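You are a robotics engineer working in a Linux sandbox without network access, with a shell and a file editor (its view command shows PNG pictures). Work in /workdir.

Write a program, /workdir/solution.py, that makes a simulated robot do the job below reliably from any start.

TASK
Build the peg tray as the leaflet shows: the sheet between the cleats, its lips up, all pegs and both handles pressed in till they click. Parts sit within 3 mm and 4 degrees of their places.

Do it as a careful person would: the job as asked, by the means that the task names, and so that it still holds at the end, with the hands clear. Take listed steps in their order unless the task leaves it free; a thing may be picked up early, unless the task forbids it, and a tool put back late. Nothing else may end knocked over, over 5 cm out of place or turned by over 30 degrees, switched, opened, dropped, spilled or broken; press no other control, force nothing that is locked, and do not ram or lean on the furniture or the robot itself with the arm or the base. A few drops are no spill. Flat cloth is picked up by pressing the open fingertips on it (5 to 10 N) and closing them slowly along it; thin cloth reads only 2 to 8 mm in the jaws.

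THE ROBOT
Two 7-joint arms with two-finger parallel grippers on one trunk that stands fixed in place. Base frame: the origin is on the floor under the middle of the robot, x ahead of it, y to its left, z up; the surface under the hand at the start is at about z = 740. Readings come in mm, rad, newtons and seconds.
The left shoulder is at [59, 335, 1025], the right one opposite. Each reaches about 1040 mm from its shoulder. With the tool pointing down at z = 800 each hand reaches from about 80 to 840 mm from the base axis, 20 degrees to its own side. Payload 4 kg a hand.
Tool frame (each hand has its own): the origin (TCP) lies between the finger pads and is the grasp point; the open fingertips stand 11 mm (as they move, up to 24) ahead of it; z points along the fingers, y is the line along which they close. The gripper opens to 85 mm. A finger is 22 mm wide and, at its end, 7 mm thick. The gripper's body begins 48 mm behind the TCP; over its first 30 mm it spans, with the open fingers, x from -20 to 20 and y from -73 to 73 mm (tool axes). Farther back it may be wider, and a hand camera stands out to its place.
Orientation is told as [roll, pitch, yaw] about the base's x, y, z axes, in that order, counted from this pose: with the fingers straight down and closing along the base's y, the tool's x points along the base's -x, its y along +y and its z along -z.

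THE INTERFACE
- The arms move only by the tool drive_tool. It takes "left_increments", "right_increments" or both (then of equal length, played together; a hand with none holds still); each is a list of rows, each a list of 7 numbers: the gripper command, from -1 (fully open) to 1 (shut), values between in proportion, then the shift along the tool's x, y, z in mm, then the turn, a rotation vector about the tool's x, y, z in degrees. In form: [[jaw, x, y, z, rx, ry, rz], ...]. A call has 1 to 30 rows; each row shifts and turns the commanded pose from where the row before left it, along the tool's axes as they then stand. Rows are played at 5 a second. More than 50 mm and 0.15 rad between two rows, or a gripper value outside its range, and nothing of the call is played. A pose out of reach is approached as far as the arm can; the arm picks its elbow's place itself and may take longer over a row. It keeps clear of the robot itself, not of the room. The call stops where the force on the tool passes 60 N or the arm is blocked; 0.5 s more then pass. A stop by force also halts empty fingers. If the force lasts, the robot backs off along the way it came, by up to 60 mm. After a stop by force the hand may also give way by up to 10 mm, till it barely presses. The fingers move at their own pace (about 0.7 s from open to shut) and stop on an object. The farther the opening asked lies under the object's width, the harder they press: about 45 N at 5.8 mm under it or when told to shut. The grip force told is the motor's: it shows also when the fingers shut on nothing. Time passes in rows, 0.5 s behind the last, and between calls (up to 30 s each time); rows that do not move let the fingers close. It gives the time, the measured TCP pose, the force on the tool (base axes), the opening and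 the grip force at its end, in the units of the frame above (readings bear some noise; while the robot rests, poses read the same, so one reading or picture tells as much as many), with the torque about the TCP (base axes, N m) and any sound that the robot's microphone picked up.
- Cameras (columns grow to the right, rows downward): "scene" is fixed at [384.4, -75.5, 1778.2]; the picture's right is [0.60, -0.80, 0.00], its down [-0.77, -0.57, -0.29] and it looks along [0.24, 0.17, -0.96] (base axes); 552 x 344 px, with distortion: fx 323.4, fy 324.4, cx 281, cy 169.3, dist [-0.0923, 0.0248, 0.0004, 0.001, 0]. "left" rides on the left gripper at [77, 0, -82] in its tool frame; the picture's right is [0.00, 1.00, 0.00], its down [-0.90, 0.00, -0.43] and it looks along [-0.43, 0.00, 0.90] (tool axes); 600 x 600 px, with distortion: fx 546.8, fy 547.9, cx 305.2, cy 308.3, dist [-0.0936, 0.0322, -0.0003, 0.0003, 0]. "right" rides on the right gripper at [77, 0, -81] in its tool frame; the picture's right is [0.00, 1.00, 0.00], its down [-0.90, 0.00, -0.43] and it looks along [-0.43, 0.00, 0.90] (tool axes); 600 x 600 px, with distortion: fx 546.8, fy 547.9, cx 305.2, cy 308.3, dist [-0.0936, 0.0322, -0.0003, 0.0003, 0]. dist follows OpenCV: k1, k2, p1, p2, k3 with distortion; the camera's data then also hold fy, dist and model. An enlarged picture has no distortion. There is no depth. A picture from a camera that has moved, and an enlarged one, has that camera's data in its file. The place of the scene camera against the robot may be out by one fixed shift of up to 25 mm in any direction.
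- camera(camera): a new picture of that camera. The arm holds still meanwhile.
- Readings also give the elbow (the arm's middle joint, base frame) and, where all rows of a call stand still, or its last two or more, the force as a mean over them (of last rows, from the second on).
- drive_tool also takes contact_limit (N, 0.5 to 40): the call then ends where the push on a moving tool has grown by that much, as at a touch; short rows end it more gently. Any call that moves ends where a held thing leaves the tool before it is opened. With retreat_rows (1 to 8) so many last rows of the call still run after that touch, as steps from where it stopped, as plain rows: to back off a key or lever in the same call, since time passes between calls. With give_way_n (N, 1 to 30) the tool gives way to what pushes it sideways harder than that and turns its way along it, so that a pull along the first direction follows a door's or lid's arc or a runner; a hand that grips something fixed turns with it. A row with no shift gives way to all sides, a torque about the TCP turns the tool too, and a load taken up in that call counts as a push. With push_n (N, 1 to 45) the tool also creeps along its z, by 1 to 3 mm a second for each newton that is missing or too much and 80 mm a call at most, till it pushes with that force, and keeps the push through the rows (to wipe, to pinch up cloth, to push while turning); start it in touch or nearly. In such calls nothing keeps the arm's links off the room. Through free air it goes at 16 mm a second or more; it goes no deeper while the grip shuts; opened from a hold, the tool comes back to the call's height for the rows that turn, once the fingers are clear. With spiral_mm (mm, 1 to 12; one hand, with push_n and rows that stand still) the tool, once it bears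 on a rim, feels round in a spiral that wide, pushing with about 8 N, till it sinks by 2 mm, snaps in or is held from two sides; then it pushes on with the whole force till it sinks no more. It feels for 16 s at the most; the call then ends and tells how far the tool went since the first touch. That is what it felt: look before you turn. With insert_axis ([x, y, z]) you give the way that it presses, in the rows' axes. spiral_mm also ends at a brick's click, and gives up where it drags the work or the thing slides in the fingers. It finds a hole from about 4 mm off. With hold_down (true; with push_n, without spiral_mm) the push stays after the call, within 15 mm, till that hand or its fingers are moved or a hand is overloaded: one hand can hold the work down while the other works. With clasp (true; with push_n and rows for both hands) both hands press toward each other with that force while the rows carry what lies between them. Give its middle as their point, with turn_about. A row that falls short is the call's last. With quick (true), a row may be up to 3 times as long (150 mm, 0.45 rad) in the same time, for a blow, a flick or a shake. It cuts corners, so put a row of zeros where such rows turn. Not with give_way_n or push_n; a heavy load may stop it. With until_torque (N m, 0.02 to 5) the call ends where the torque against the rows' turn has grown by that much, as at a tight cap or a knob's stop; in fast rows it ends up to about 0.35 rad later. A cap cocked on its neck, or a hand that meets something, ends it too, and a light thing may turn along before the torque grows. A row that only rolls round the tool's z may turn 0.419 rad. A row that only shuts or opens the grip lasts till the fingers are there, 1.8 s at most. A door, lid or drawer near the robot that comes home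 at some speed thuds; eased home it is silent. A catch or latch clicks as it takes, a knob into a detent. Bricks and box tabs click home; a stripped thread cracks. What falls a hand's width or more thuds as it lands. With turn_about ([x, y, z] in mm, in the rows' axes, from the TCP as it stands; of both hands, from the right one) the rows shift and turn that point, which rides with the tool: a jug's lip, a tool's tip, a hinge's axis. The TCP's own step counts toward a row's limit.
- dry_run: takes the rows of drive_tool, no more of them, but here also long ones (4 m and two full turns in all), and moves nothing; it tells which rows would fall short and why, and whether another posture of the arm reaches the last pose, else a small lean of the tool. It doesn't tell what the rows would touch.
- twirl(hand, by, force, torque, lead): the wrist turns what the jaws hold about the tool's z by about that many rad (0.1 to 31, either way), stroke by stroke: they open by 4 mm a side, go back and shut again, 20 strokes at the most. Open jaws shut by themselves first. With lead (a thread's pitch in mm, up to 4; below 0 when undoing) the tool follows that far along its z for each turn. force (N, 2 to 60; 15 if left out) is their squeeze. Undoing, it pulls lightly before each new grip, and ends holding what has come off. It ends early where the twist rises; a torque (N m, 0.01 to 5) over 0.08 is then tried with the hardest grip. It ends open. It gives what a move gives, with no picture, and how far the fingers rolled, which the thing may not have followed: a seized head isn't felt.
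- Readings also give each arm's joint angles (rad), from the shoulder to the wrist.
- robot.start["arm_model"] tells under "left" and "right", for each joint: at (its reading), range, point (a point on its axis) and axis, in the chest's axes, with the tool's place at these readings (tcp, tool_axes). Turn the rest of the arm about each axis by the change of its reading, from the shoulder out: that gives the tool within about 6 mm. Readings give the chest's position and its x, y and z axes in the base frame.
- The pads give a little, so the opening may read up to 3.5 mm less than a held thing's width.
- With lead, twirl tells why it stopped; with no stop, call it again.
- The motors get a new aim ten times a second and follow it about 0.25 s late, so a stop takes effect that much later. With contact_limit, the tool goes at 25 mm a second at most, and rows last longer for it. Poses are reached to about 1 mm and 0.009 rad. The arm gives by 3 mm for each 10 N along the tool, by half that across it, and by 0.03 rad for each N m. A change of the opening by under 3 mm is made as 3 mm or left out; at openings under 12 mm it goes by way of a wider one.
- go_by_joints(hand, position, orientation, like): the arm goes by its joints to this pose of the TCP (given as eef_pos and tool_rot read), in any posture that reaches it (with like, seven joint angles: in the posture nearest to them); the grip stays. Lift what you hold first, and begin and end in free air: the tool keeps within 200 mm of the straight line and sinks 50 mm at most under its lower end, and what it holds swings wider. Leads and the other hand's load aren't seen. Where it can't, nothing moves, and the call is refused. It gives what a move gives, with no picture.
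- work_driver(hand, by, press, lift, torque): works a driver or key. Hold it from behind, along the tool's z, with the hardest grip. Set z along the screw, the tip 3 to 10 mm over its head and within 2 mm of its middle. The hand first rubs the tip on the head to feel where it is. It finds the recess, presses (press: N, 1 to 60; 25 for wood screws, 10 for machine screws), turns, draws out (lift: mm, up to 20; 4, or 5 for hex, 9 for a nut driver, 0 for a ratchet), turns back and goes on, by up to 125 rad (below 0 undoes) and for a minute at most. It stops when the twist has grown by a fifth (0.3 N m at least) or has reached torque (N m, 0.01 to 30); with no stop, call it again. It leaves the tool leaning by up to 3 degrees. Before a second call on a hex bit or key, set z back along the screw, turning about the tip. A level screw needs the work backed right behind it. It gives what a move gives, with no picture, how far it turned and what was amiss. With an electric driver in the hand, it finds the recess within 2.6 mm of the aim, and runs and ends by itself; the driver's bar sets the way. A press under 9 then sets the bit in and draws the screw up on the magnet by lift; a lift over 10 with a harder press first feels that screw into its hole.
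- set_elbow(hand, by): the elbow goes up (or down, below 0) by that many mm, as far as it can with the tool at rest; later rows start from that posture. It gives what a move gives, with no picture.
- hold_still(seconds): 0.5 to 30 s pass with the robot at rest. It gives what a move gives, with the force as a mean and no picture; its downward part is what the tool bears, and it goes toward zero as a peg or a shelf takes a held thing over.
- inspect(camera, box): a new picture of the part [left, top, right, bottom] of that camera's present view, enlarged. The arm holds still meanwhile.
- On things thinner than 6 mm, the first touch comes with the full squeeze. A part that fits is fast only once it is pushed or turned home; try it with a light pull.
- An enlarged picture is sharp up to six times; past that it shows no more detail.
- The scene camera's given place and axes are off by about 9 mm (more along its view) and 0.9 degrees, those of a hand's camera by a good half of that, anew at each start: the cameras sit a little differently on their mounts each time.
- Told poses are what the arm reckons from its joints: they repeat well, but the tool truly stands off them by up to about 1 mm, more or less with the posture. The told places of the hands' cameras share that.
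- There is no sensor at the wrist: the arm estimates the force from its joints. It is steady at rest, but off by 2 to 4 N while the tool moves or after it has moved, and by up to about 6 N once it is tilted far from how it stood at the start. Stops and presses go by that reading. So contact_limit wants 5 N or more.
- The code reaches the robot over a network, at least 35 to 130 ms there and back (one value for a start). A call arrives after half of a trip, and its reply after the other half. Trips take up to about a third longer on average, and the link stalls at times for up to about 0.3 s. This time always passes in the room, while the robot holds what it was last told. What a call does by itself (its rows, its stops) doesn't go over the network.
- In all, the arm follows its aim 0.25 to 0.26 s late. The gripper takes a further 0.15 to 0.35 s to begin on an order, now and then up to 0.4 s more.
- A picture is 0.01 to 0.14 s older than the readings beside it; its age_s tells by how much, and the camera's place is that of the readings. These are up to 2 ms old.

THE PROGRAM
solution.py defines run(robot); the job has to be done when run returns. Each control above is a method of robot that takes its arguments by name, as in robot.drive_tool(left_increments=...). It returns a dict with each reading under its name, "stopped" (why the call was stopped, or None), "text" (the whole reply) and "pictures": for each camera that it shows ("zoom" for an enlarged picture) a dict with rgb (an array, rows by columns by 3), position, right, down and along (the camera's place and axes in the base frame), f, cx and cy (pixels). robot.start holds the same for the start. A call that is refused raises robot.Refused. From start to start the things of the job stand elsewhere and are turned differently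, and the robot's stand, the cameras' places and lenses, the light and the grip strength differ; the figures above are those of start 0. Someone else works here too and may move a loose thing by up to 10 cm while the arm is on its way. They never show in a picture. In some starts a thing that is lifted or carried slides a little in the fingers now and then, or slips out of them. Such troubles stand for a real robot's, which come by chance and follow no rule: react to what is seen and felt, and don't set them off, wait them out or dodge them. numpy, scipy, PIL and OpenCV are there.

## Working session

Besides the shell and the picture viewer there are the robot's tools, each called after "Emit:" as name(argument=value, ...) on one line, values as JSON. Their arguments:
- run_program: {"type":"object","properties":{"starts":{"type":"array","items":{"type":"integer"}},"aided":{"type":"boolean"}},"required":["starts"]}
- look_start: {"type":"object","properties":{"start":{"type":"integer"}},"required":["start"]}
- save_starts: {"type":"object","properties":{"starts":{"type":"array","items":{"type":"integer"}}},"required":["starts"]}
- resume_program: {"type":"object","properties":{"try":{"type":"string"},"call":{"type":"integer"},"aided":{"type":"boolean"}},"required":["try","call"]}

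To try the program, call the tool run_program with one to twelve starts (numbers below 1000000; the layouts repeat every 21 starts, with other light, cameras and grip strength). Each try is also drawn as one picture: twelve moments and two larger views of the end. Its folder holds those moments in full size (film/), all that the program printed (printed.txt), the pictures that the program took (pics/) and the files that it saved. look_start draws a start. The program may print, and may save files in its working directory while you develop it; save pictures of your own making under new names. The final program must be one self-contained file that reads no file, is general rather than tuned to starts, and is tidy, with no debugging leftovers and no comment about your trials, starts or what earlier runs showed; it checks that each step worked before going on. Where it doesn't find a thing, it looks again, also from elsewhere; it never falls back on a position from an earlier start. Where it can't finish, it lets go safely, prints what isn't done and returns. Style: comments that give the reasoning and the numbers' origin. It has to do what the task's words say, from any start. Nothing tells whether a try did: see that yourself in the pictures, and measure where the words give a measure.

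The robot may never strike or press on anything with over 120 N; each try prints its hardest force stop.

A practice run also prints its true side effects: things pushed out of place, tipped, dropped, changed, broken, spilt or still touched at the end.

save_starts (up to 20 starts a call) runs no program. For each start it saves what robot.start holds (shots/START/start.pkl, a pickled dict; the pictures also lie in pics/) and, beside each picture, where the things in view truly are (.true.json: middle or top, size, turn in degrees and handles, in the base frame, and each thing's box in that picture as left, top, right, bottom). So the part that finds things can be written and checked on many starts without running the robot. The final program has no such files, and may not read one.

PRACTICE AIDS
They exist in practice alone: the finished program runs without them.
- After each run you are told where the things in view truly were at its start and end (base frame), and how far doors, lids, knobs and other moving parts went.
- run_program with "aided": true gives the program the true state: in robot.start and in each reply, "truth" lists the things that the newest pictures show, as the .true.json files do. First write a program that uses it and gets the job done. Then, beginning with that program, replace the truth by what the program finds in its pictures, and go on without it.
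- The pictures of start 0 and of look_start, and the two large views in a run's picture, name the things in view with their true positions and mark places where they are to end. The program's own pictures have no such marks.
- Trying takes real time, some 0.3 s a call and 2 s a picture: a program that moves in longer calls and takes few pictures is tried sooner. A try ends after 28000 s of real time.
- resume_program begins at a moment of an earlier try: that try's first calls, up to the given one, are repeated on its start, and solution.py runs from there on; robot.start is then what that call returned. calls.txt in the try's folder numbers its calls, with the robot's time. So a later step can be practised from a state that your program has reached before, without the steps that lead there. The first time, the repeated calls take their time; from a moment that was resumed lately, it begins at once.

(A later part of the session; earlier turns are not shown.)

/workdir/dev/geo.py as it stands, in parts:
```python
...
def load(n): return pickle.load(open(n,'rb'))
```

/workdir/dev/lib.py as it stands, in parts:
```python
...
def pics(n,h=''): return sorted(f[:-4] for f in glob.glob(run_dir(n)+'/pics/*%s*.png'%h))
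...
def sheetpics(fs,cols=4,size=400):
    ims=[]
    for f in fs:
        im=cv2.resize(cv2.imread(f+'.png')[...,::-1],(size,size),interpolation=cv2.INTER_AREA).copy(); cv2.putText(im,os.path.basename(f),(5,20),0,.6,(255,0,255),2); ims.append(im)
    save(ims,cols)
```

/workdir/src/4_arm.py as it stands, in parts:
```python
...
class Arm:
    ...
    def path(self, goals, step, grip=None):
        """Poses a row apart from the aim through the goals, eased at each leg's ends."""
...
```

```bash
cd /workdir; for s in 4 12; do cut -c1-260 runs/020_start$s/log.txt | head -12; done; python3 - <<'E'
exec(open('dev/lib.py').read())
a=pics((20,4)); b=pics((20,12))
print([os.path.basename(x) for x in a[-8:]],[os.path.basename(x) for x in b[-8:]])
sheetpics(a[-5:-1]+b[-5:-1],4,480)
E
```

```text
calibrated right [-4.22 -0.09  3.93] [ 0.15  0.05 -0.36] slip 0.72 rms 0.08 [10, 10, 8, 9, 4] <[668.7 127.7 756. ] y80.6 t0.0>
calibrated left [ 2.43 -8.27  2.5 ] [ 0.02  0.39 -0.42] slip 0.88 rms 0.07 [10, 10, 9, 10, 5] <[669.3 128.3 756. ] y80.5 t0.0>
sheet <[791.9 477.5 740. ] y178.5 t0.0> plan left <[ 2.  94.  27.4] y180.0 t5.0> 0
board <[667.9 127.8 755.9] y80.6 t0.0> <[669.3 128.3 756. ] y80.5 t0.0>
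holes [3]
droop 2.45 25.70
   carried l 101.40 <[574.6 144.1 826.9] y-99.6 t5.4> aim-err [-0.13 -0.84 -1.25] F [1.2, -1.1, -4.5] o 2.40 
      MOVED [43] leaflet [963.  21. 873.] [976. -19. 873.] -74.00
FAILED Traceback (most recent call last):
  File "solution.py", line 1100, in run
    lay_sheet(cell)
    ~~~~~~~~~^^^^^^
calibrated right [-5.55 -0.43  0.67] [0.46 0.13 0.  ] slip 1.04 rms 0.07 [10, 10, 9, 10, 5] <[709.2 255.5 756. ] y88.4 t0.0>
calibrated left [-1.54  5.25 -8.46] [0.22 0.38 0.35] slip 0.82 rms 0.08 [10, 10, 9, 10, 4] <[709.8 255.8 756. ] y88.2 t0.0>
sheet <[736.5 601.6 740. ] y6.3 t0.0> plan left <[ -2.  -94.   27.4] y-0.0 t5.0> 3.14
board <[708.5 256.7 756.1] y88.4 t0.0> <[709.8 255.8 756. ] y88.2 t0.0>
holes [2]
droop -10.20 23.20
   carried l 102.00 <[610.9 261.7 827.3] y-92.1 t11.1> aim-err [ 0.08  0.24 -0.92] F [-2.0, 1.9, -0.7] o 6.10 
FAILED Traceback (most recent call last):
  File "solution.py", line 1100, in run
    lay_sheet(cell)
    ~~~~~~~~~^^^^^^
  File "solution.py", line 854, in lay_sheet
['037_left', '039_left', '042_right', '045_left', '056_right', '057_scene', '058_left', '059_right'] ['039_left', '041_left', '044_right', '047_left', '058_right', '059_scene', '060_left', '061_right']
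```

View /tmp/a.png

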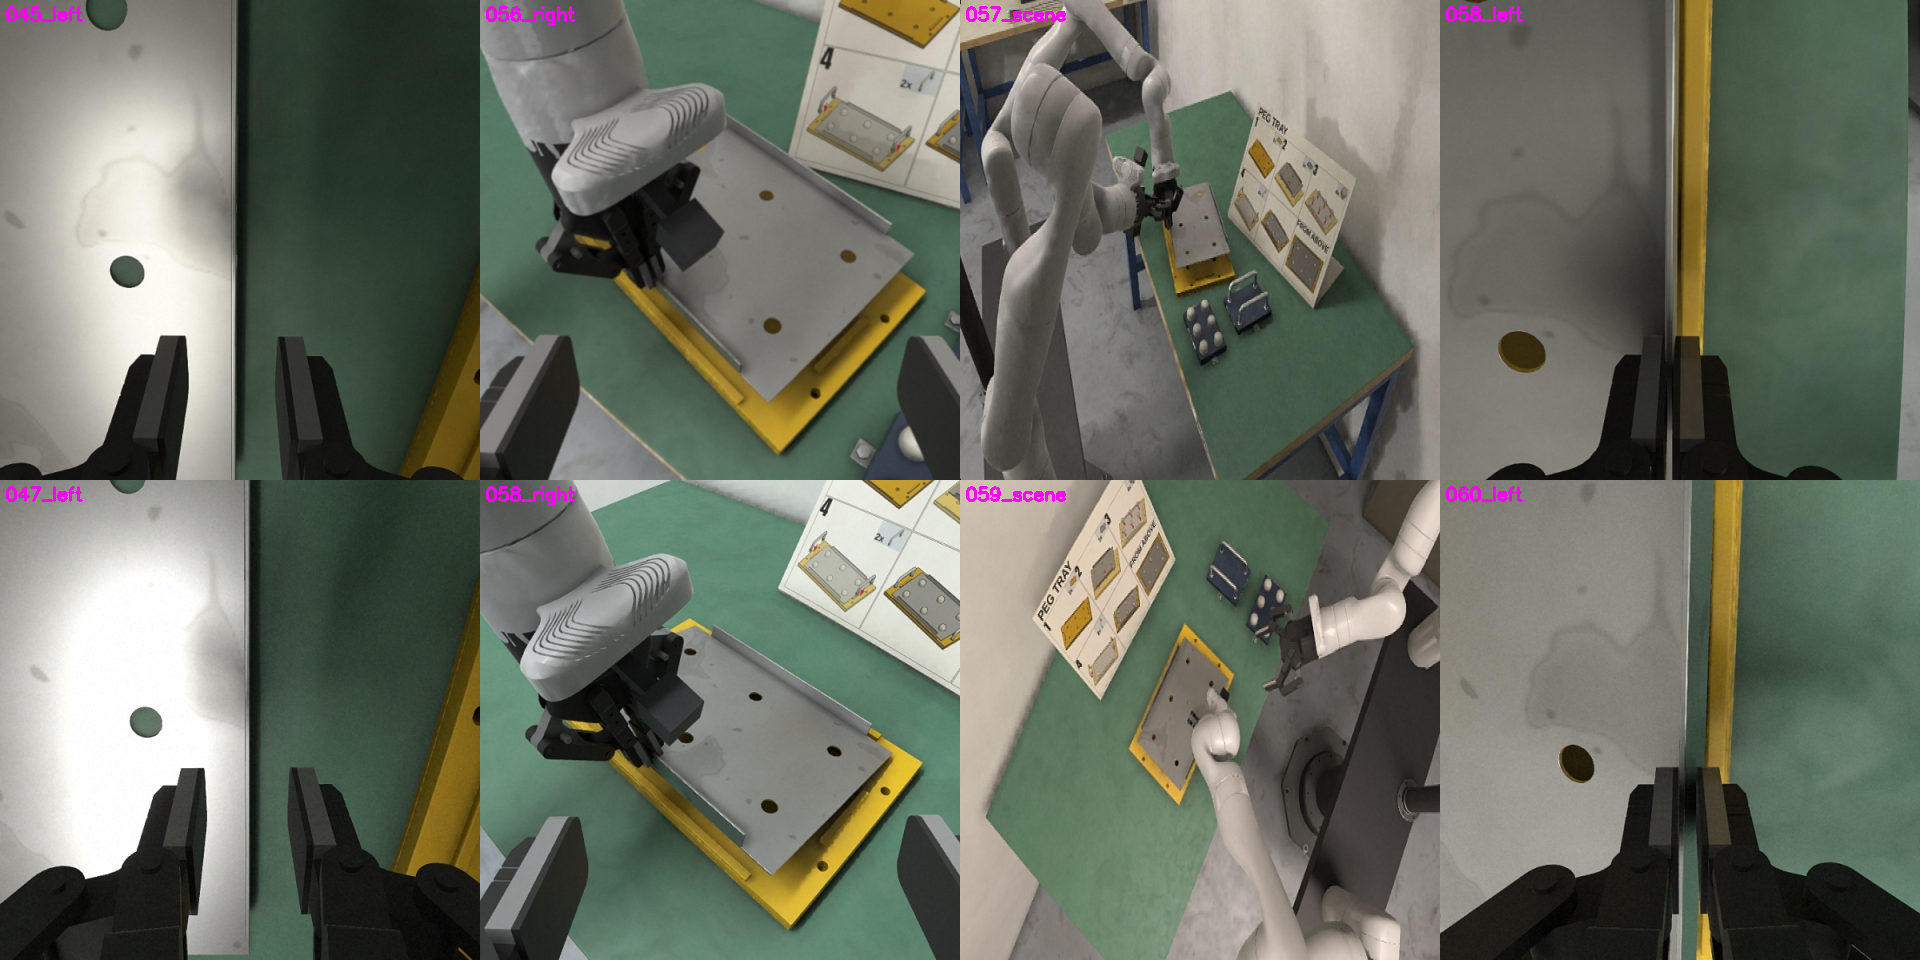

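View /workdir/runs/020_start4/film.png

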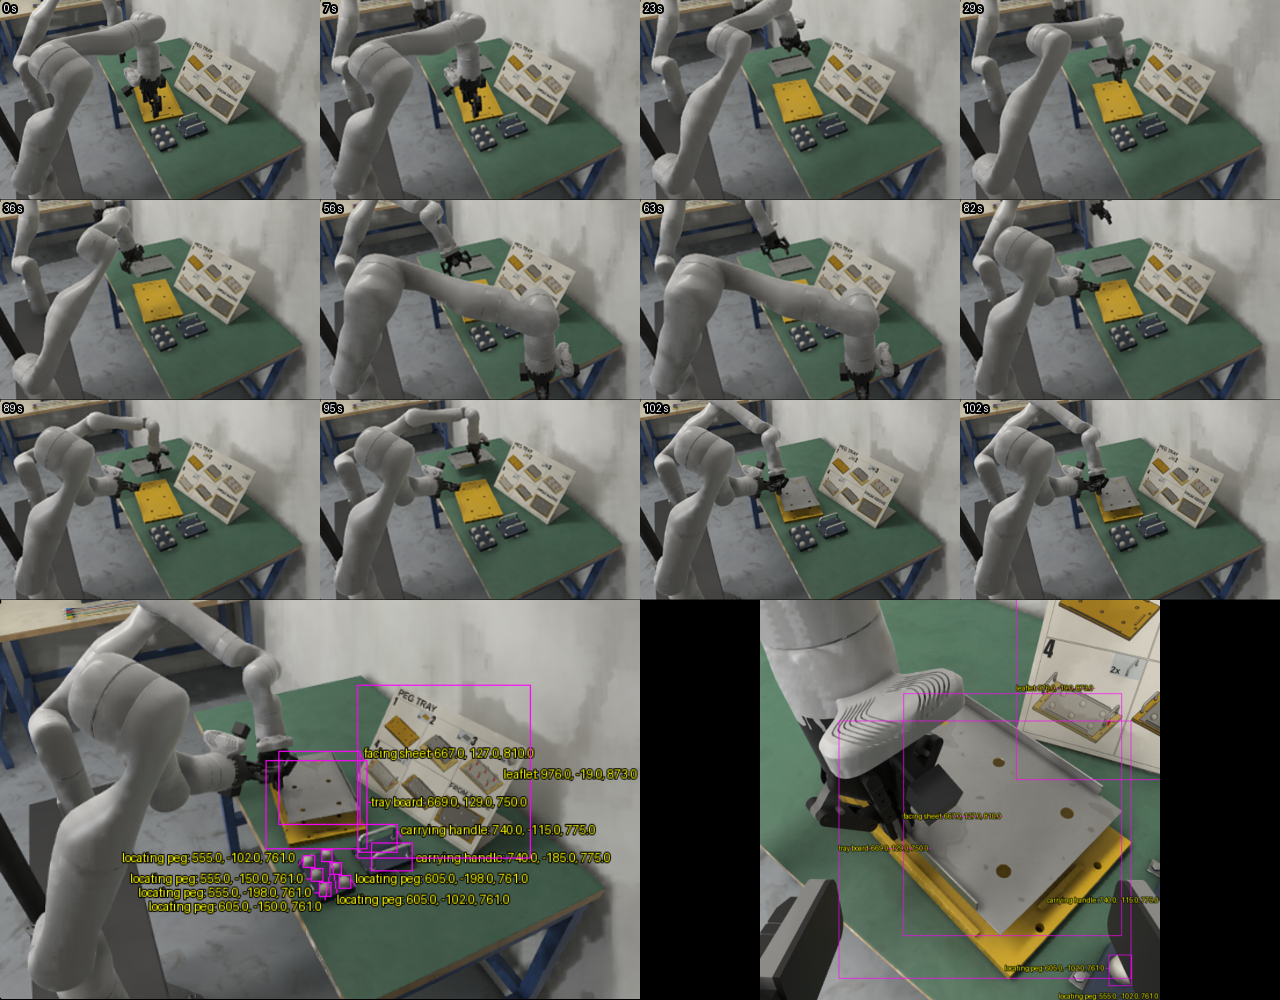

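```bash
cd /workdir; cut -c1-200 runs/020_start6/log.txt | head -22; for s in 1 3 9 10 11; do grep -E "droop|carried" runs/020_start$s/log.txt | cut -c1-150; done; python3 - <<'E'
import json,glob
for s in range(20):
    T={}
    for f in glob.glob(f'shots/{s}/pics/*.true.json'):
        d=json.load(open(f))
        for t in d['things']: T[t['name']]=t
    g=lambda n:(T[n]['centre'][:2],T[n]['yaw']) if n in T else None
    print(s,g('tray board'),g('facing sheet'),g('leaflet'),T.get('leaflet',{}).get('size'))
E
```

```text
calibrated right [-2.28 -2.31 -0.65] [-0.1  -0.61 -0.02] slip 0.86 rms 0.08 [10, 10, 9, 10, 5] <[678.2 173.8 756. ] y145.1 t0.0>
calibrated left [ 5.3   1.82 -5.96] [ 0.54 -0.18 -0.58] slip 0.46 rms 0.07 [10, 9, 9, 10, 5] <[678.4 174.2 756. ] y145.3 t0.0>
sheet <[730.8 571.9 740. ] y10.2 t0.0> plan left <[-4.1 94.  28.1] y-0.0 t10.0> 3.14
board <[677.4 175.3 756.6] y145.2 t0.2> <[678.4 174.2 756. ] y145.3 t0.0>
holes [3, 5]
droop 16.63 19.60
   carried l 103.50 <[731.5 260.8 828.4] y-32.2 t19.0> aim-err [ 0.37  0.23 -0.62] F [0.8, 3.2, -2.8] o 7.90 
sheet in board <[ 0.4  6.1 23.3] y1.0 t12.6> slid <[  0.5   5.6 -21.2] y1.1 t12.6>
sheet in board <[0.1 0.8 6.5] y0.2 t3.2> slid <[-0.8  0.8 -6. ] y-0.2 t3.1>
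sheet in board <[-0.7 -0.3  3.9] y-0.4 t1.8> slid <[ 0.1  0.  -3.2] y-0.2 t2.0>
sheet in board <[-0.5 -0.7  3.7] y-0.3 t1.2> slid <[-0.3  0.2 -2.5] y-0.2 t1.2>
sheet in board <[-0.7  1.5  4.6] y-0.5 t1.7> slid <[-0.7  0.2 -2.8] y-0.3 t1.4>
sheet in board <[-0.4  0.1  3.6] y-0.2 t1.8> slid <[-0.7 -0.1 -4.1] y-0.3 t2.0>
down True <[-1.1 -2.8  0.1] y0.2 t0.2>
laid <[-0.7 -2.4 -0.3] y0.3 t0.2>
confirm <[ 739.5 -135.2  756. ] y0.2 t0.0> 0.35
confirm <[ 951.4 -128.8  756. ] y-0.6 t0.0> 0.29
confirm <[739.4 -64.9 756. ] y-0.1 t0.0> 0.53
confirm <[904.5  -6.5 756. ] y86.3 t0.0> 0.37
confirm <[903.1 -69.4 756. ] y86.3 t0.0> 0.37
pegs <[ 604.7 -148.1  758. ] y-0.2 t0.0> <[ 554.7 -148.   758. ] y0.8 t0.0> <[ 604.9 -100.3  758. ] y0.1 t0.0> <[ 554.8 -100.2  758. ] y0.6 t0.0> <[605.  -52.3 758. ] y0.8 t0.0> <[554.9 -52.1 758. ] y
PEG 0 left board <[677.2 173.1 756. ] y145.6 t0.0> askew [-0.54 -0.22  0.  ]
droop 0.76 30.10
   carried l 106.50 <[744.3 206.7 826.9] y-81.6 t0.7> aim-err [ 1.03 -0.67 -0.68] F [0.0, 0.7, -2.4] o 2.00 
droop 1.91 23.90
   carried l 101.80 <[710.7 336.7 826.7] y-9.5 t1.9> aim-err [ 0.24 -0.39  0.04] F [-1.2, -0.4, -2.2] o 4.00 
droop 0.76 32.20
   carried l 100.10 <[731.9 210.4 826.7] y-80.7 t1.0> aim-err [ 0.85 -0.2   0.06] F [-0.8, 1.2, -1.9] o 1.90 
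droop 0.76 39.20
   carried l 97.90 <[665.4 217.9 827.1] y9.3 t0.8> aim-err [-0.78 -0.24 -0.88] F [-0.6, -0.9, -3.1] o 2.00 
droop 2.86 27.60
   carried l 100.60 <[715.9 248.2 828.8] y15.3 t5.6> aim-err [-0.51  0.57  0.18] F [1.1, -0.5, -4.2] o 2.50 
0 ([682.0, 187.0], -110.0) ([685.0, 534.0], 174.0) None None
1 ([651.0, 194.0], -82.0) ([670.0, 601.0], 67.0) None None
2 ([705.0, 181.0], 1.0) ([738.0, 419.0], -179.0) None None
3 ([693.0, 244.0], 170.0) ([705.0, 599.0], -128.0) None None
4 ([669.0, 129.0], -99.0) ([792.0, 478.0], -1.0) None None
5 ([671.0, 146.0], -2.0) ([744.0, 428.0], -3.0) None None
6 ([679.0, 174.0], 145.0) ([732.0, 572.0], -170.0) None None
7 ([698.0, 247.0], -18.0) ([727.0, 528.0], 173.0) None None
8 ([738.0, 173.0], -22.0) ([758.0, 534.0], -41.0) None None
9 ([639.0, 195.0], -81.0) ([694.0, 549.0], 9.0) None None
10 ([682.0, 126.0], 10.0) ([687.0, 440.0], 16.0) None None
11 ([743.0, 156.0], 15.0) ([771.0, 458.0], 21.0) None None
12 ([711.0, 255.0], -92.0) ([738.0, 602.0], 6.0) None None
13 ([719.0, 179.0], 102.0) ([725.0, 514.0], -14.0) None None
14 ([694.0, 180.0], 7.0) ([692.0, 449.0], 175.0) None None
15 ([737.0, 67.0], 97.0) ([686.0, 496.0], -44.0) None None
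16 ([699.0, 248.0], 7.0) ([698.0, 619.0], 36.0) None None
17 ([686.0, 162.0], -10.0) ([660.0, 575.0], -112.0) None None
18 ([677.0, 202.0], 71.0) ([709.0, 561.0], -177.0) None None
19 ([713.0, 188.0], -61.0) ([667.0, 532.0], -11.0) None None
```

```bash
cd /workdir; cut -c1-230 runs/020_start6/log.txt | sed -n 22,42p; grep -B3 -A4 SLID runs/020_start11/log.txt | cut -c1-200; python3 - <<'E'
exec(open('dev/lib.py').read())
fs=[]
for s in (1,9,10):
    a=pics((20,s)); print([os.path.basename(x) for x in a[-6:]]); fs+=a[-5:-3]
sheetpics(fs,3,560)
E
```

```text
PEG 0 left board <[677.2 173.1 756. ] y145.6 t0.0> askew [-0.54 -0.22  0.  ]
peg <[554.6 -51.7 758. ] y-38.0 t0.0> 1.00 held <[ 0.7  1.5 -0. ] y-0.0 t0.0> 0.86 25.70 25.70
   true-believed [ 0.73 -0.53  0.48] tilt 0 yaw -90.00 -37.98 
hole [-0.46 -0.48  0.  ] held <[ 0.1  0.  -0. ] y0.0 t0.0> 0.86 25.70
   true-believed [-0.09 -1.55 -0.2 ] tilt 0 yaw -66.00 -13.72 
   SPIRAL l 200.80 <[778.  164.2 789.6] y-14.1 t25.8> aim-err [0. 0. 0.] F [-3.8, -1.8, 9.2] o 25.20 ['the left tool went since the first touch: [0.8, 6.0, -7.4]']
pressed True 12.8/-0,1,-0 10.7/1,1,2 10.7/-2,2,6 10.8/-2,2,9 3.3/-5,-1,12 -0.1/-2,-0,11* at <[ 1.3  6.1 -0.1] y-0.6 t0.8>
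PEG 1 left board <[678.  175.9 756. ] y146.0 t0.0> askew [-0.18 -0.1   0.  ]
peg <[604.5 -51.6 758. ] y-35.3 t0.0> 1.00 held <[ 0.8  0.9 -0. ] y-0.0 t0.0> 0.90 25.70 25.70
   true-believed [ 0.77 -0.57  0.2 ] tilt 1 yaw -91.00 -35.40 
hole [-0.28 -0.22  0.  ] held <[ 0.1  0.  -0. ] y0.0 t0.0> 0.88 25.70
   true-believed [-0.62 -1.62  0.2 ] tilt 1 yaw -77.00 -20.67 
pressed True 13.5/1,1,1 10.6/0,1,2 9.8/2,2,4 9.1/0,3,6 6.1/2,3,7 5.6/-1,4,10 4.9/-2,4,12 4.4/-1,3,14 0.2/2,2,11* at <[0.8 1.1 0.2] y0.1 t1.2>
PEG 2 left board <[678.1 175.5 756. ] y146.0 t0.0> askew [-0.13 -0.31  0.  ]
peg <[554.9 -99.6 758. ] y-41.3 t0.0> 1.00 held <[ 0.5  1.2 -0. ] y0.0 t0.0> 0.90 25.20 25.20
   true-believed [ 0.4  -0.42 -0.6 ] tilt 0 yaw -90.00 -41.27 
hole [-0.4   0.12  0.  ] held <[ 0.1  0.1 -0. ] y-0.0 t0.0> 0.85 25.20
   true-believed [ 0.19 -1.25 -0.48] tilt 1 yaw -59.00 -10.18 
pressed False 12.8/-1,2,1 10.6/1,3,3 9.0/1,4,6 6.4/1,4,6 5.5/-1,4,10 4.6/-3,5,13 4.3/-2,5,16 at <[0.9 0.8 4.3] y-0.0 t0.5>
PEG 3 left board <[678.1 174.9 756. ] y145.9 t0.0> askew [-0.07 -0.07  0.  ]
peg <[604.4 -99.8 758. ] y-38.6 t0.0> 1.00 held <[ 0.6  1.1 -0. ] y0.0 t0.0> 0.93 25.20 25.20
pegs <[ 654.9 -198.   758. ] y0.4 t0.0> <[ 654.8 -150.1  758. ] y-0.1 t0.0> <[ 604.9 -198.   758. ] y0.6 t0.0> <[ 604.9 -150.1  758. ] y-0.1 t0.0> <[ 655.  -102.2  758. ] y0.0 t0.0> <[ 605.  -102.3  7
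PEG 0 left board <[743.3 157.1 756. ] y14.8 t0.0> askew [-0.2   0.36  0.  ]
peg <[ 655.1 -101.8  758. ] y-36.3 t0.0> 1.00 held <[-0.5 -0.1  0. ] y-0.0 t0.0> 0.83 25.20 25.20
   true-believed [0.21 0.62 0.9 ] tilt 3 yaw -89.00 -36.27 SLID
hole [-0.38 -0.21  0.  ] held <[ 0.1  0.  -0. ] y0.0 t0.0> 0.80 25.20
   true-believed [0.63 0.63 0.9 ] tilt 2 yaw -76.00 -22.55 
pressed True 12.5/-0,-0,0 10.0/0,-1,0 9.2/-0,0,4 5.9/-3,-0,6 5.1/-5,0,9 4.5/-5,0,12 3.8/-4,1,15 3.3/-6,1,17 -0.2/-4,-1,14* at <[ 0.1 -0.6 -0.2] y0.1 t1.0>
PEG 1 left board <[743.4 157.1 756. ] y14.9 t0.0> askew [-0.32  0.14  0.  ]
['313_left', '324_left', '326_left', '327_scene', '328_left', '329_right']
['353_right', '364_right', '366_right', '367_scene', '368_left', '369_right']
['365_right', '377_right', '379_right', '380_scene', '381_left', '382_right']
```

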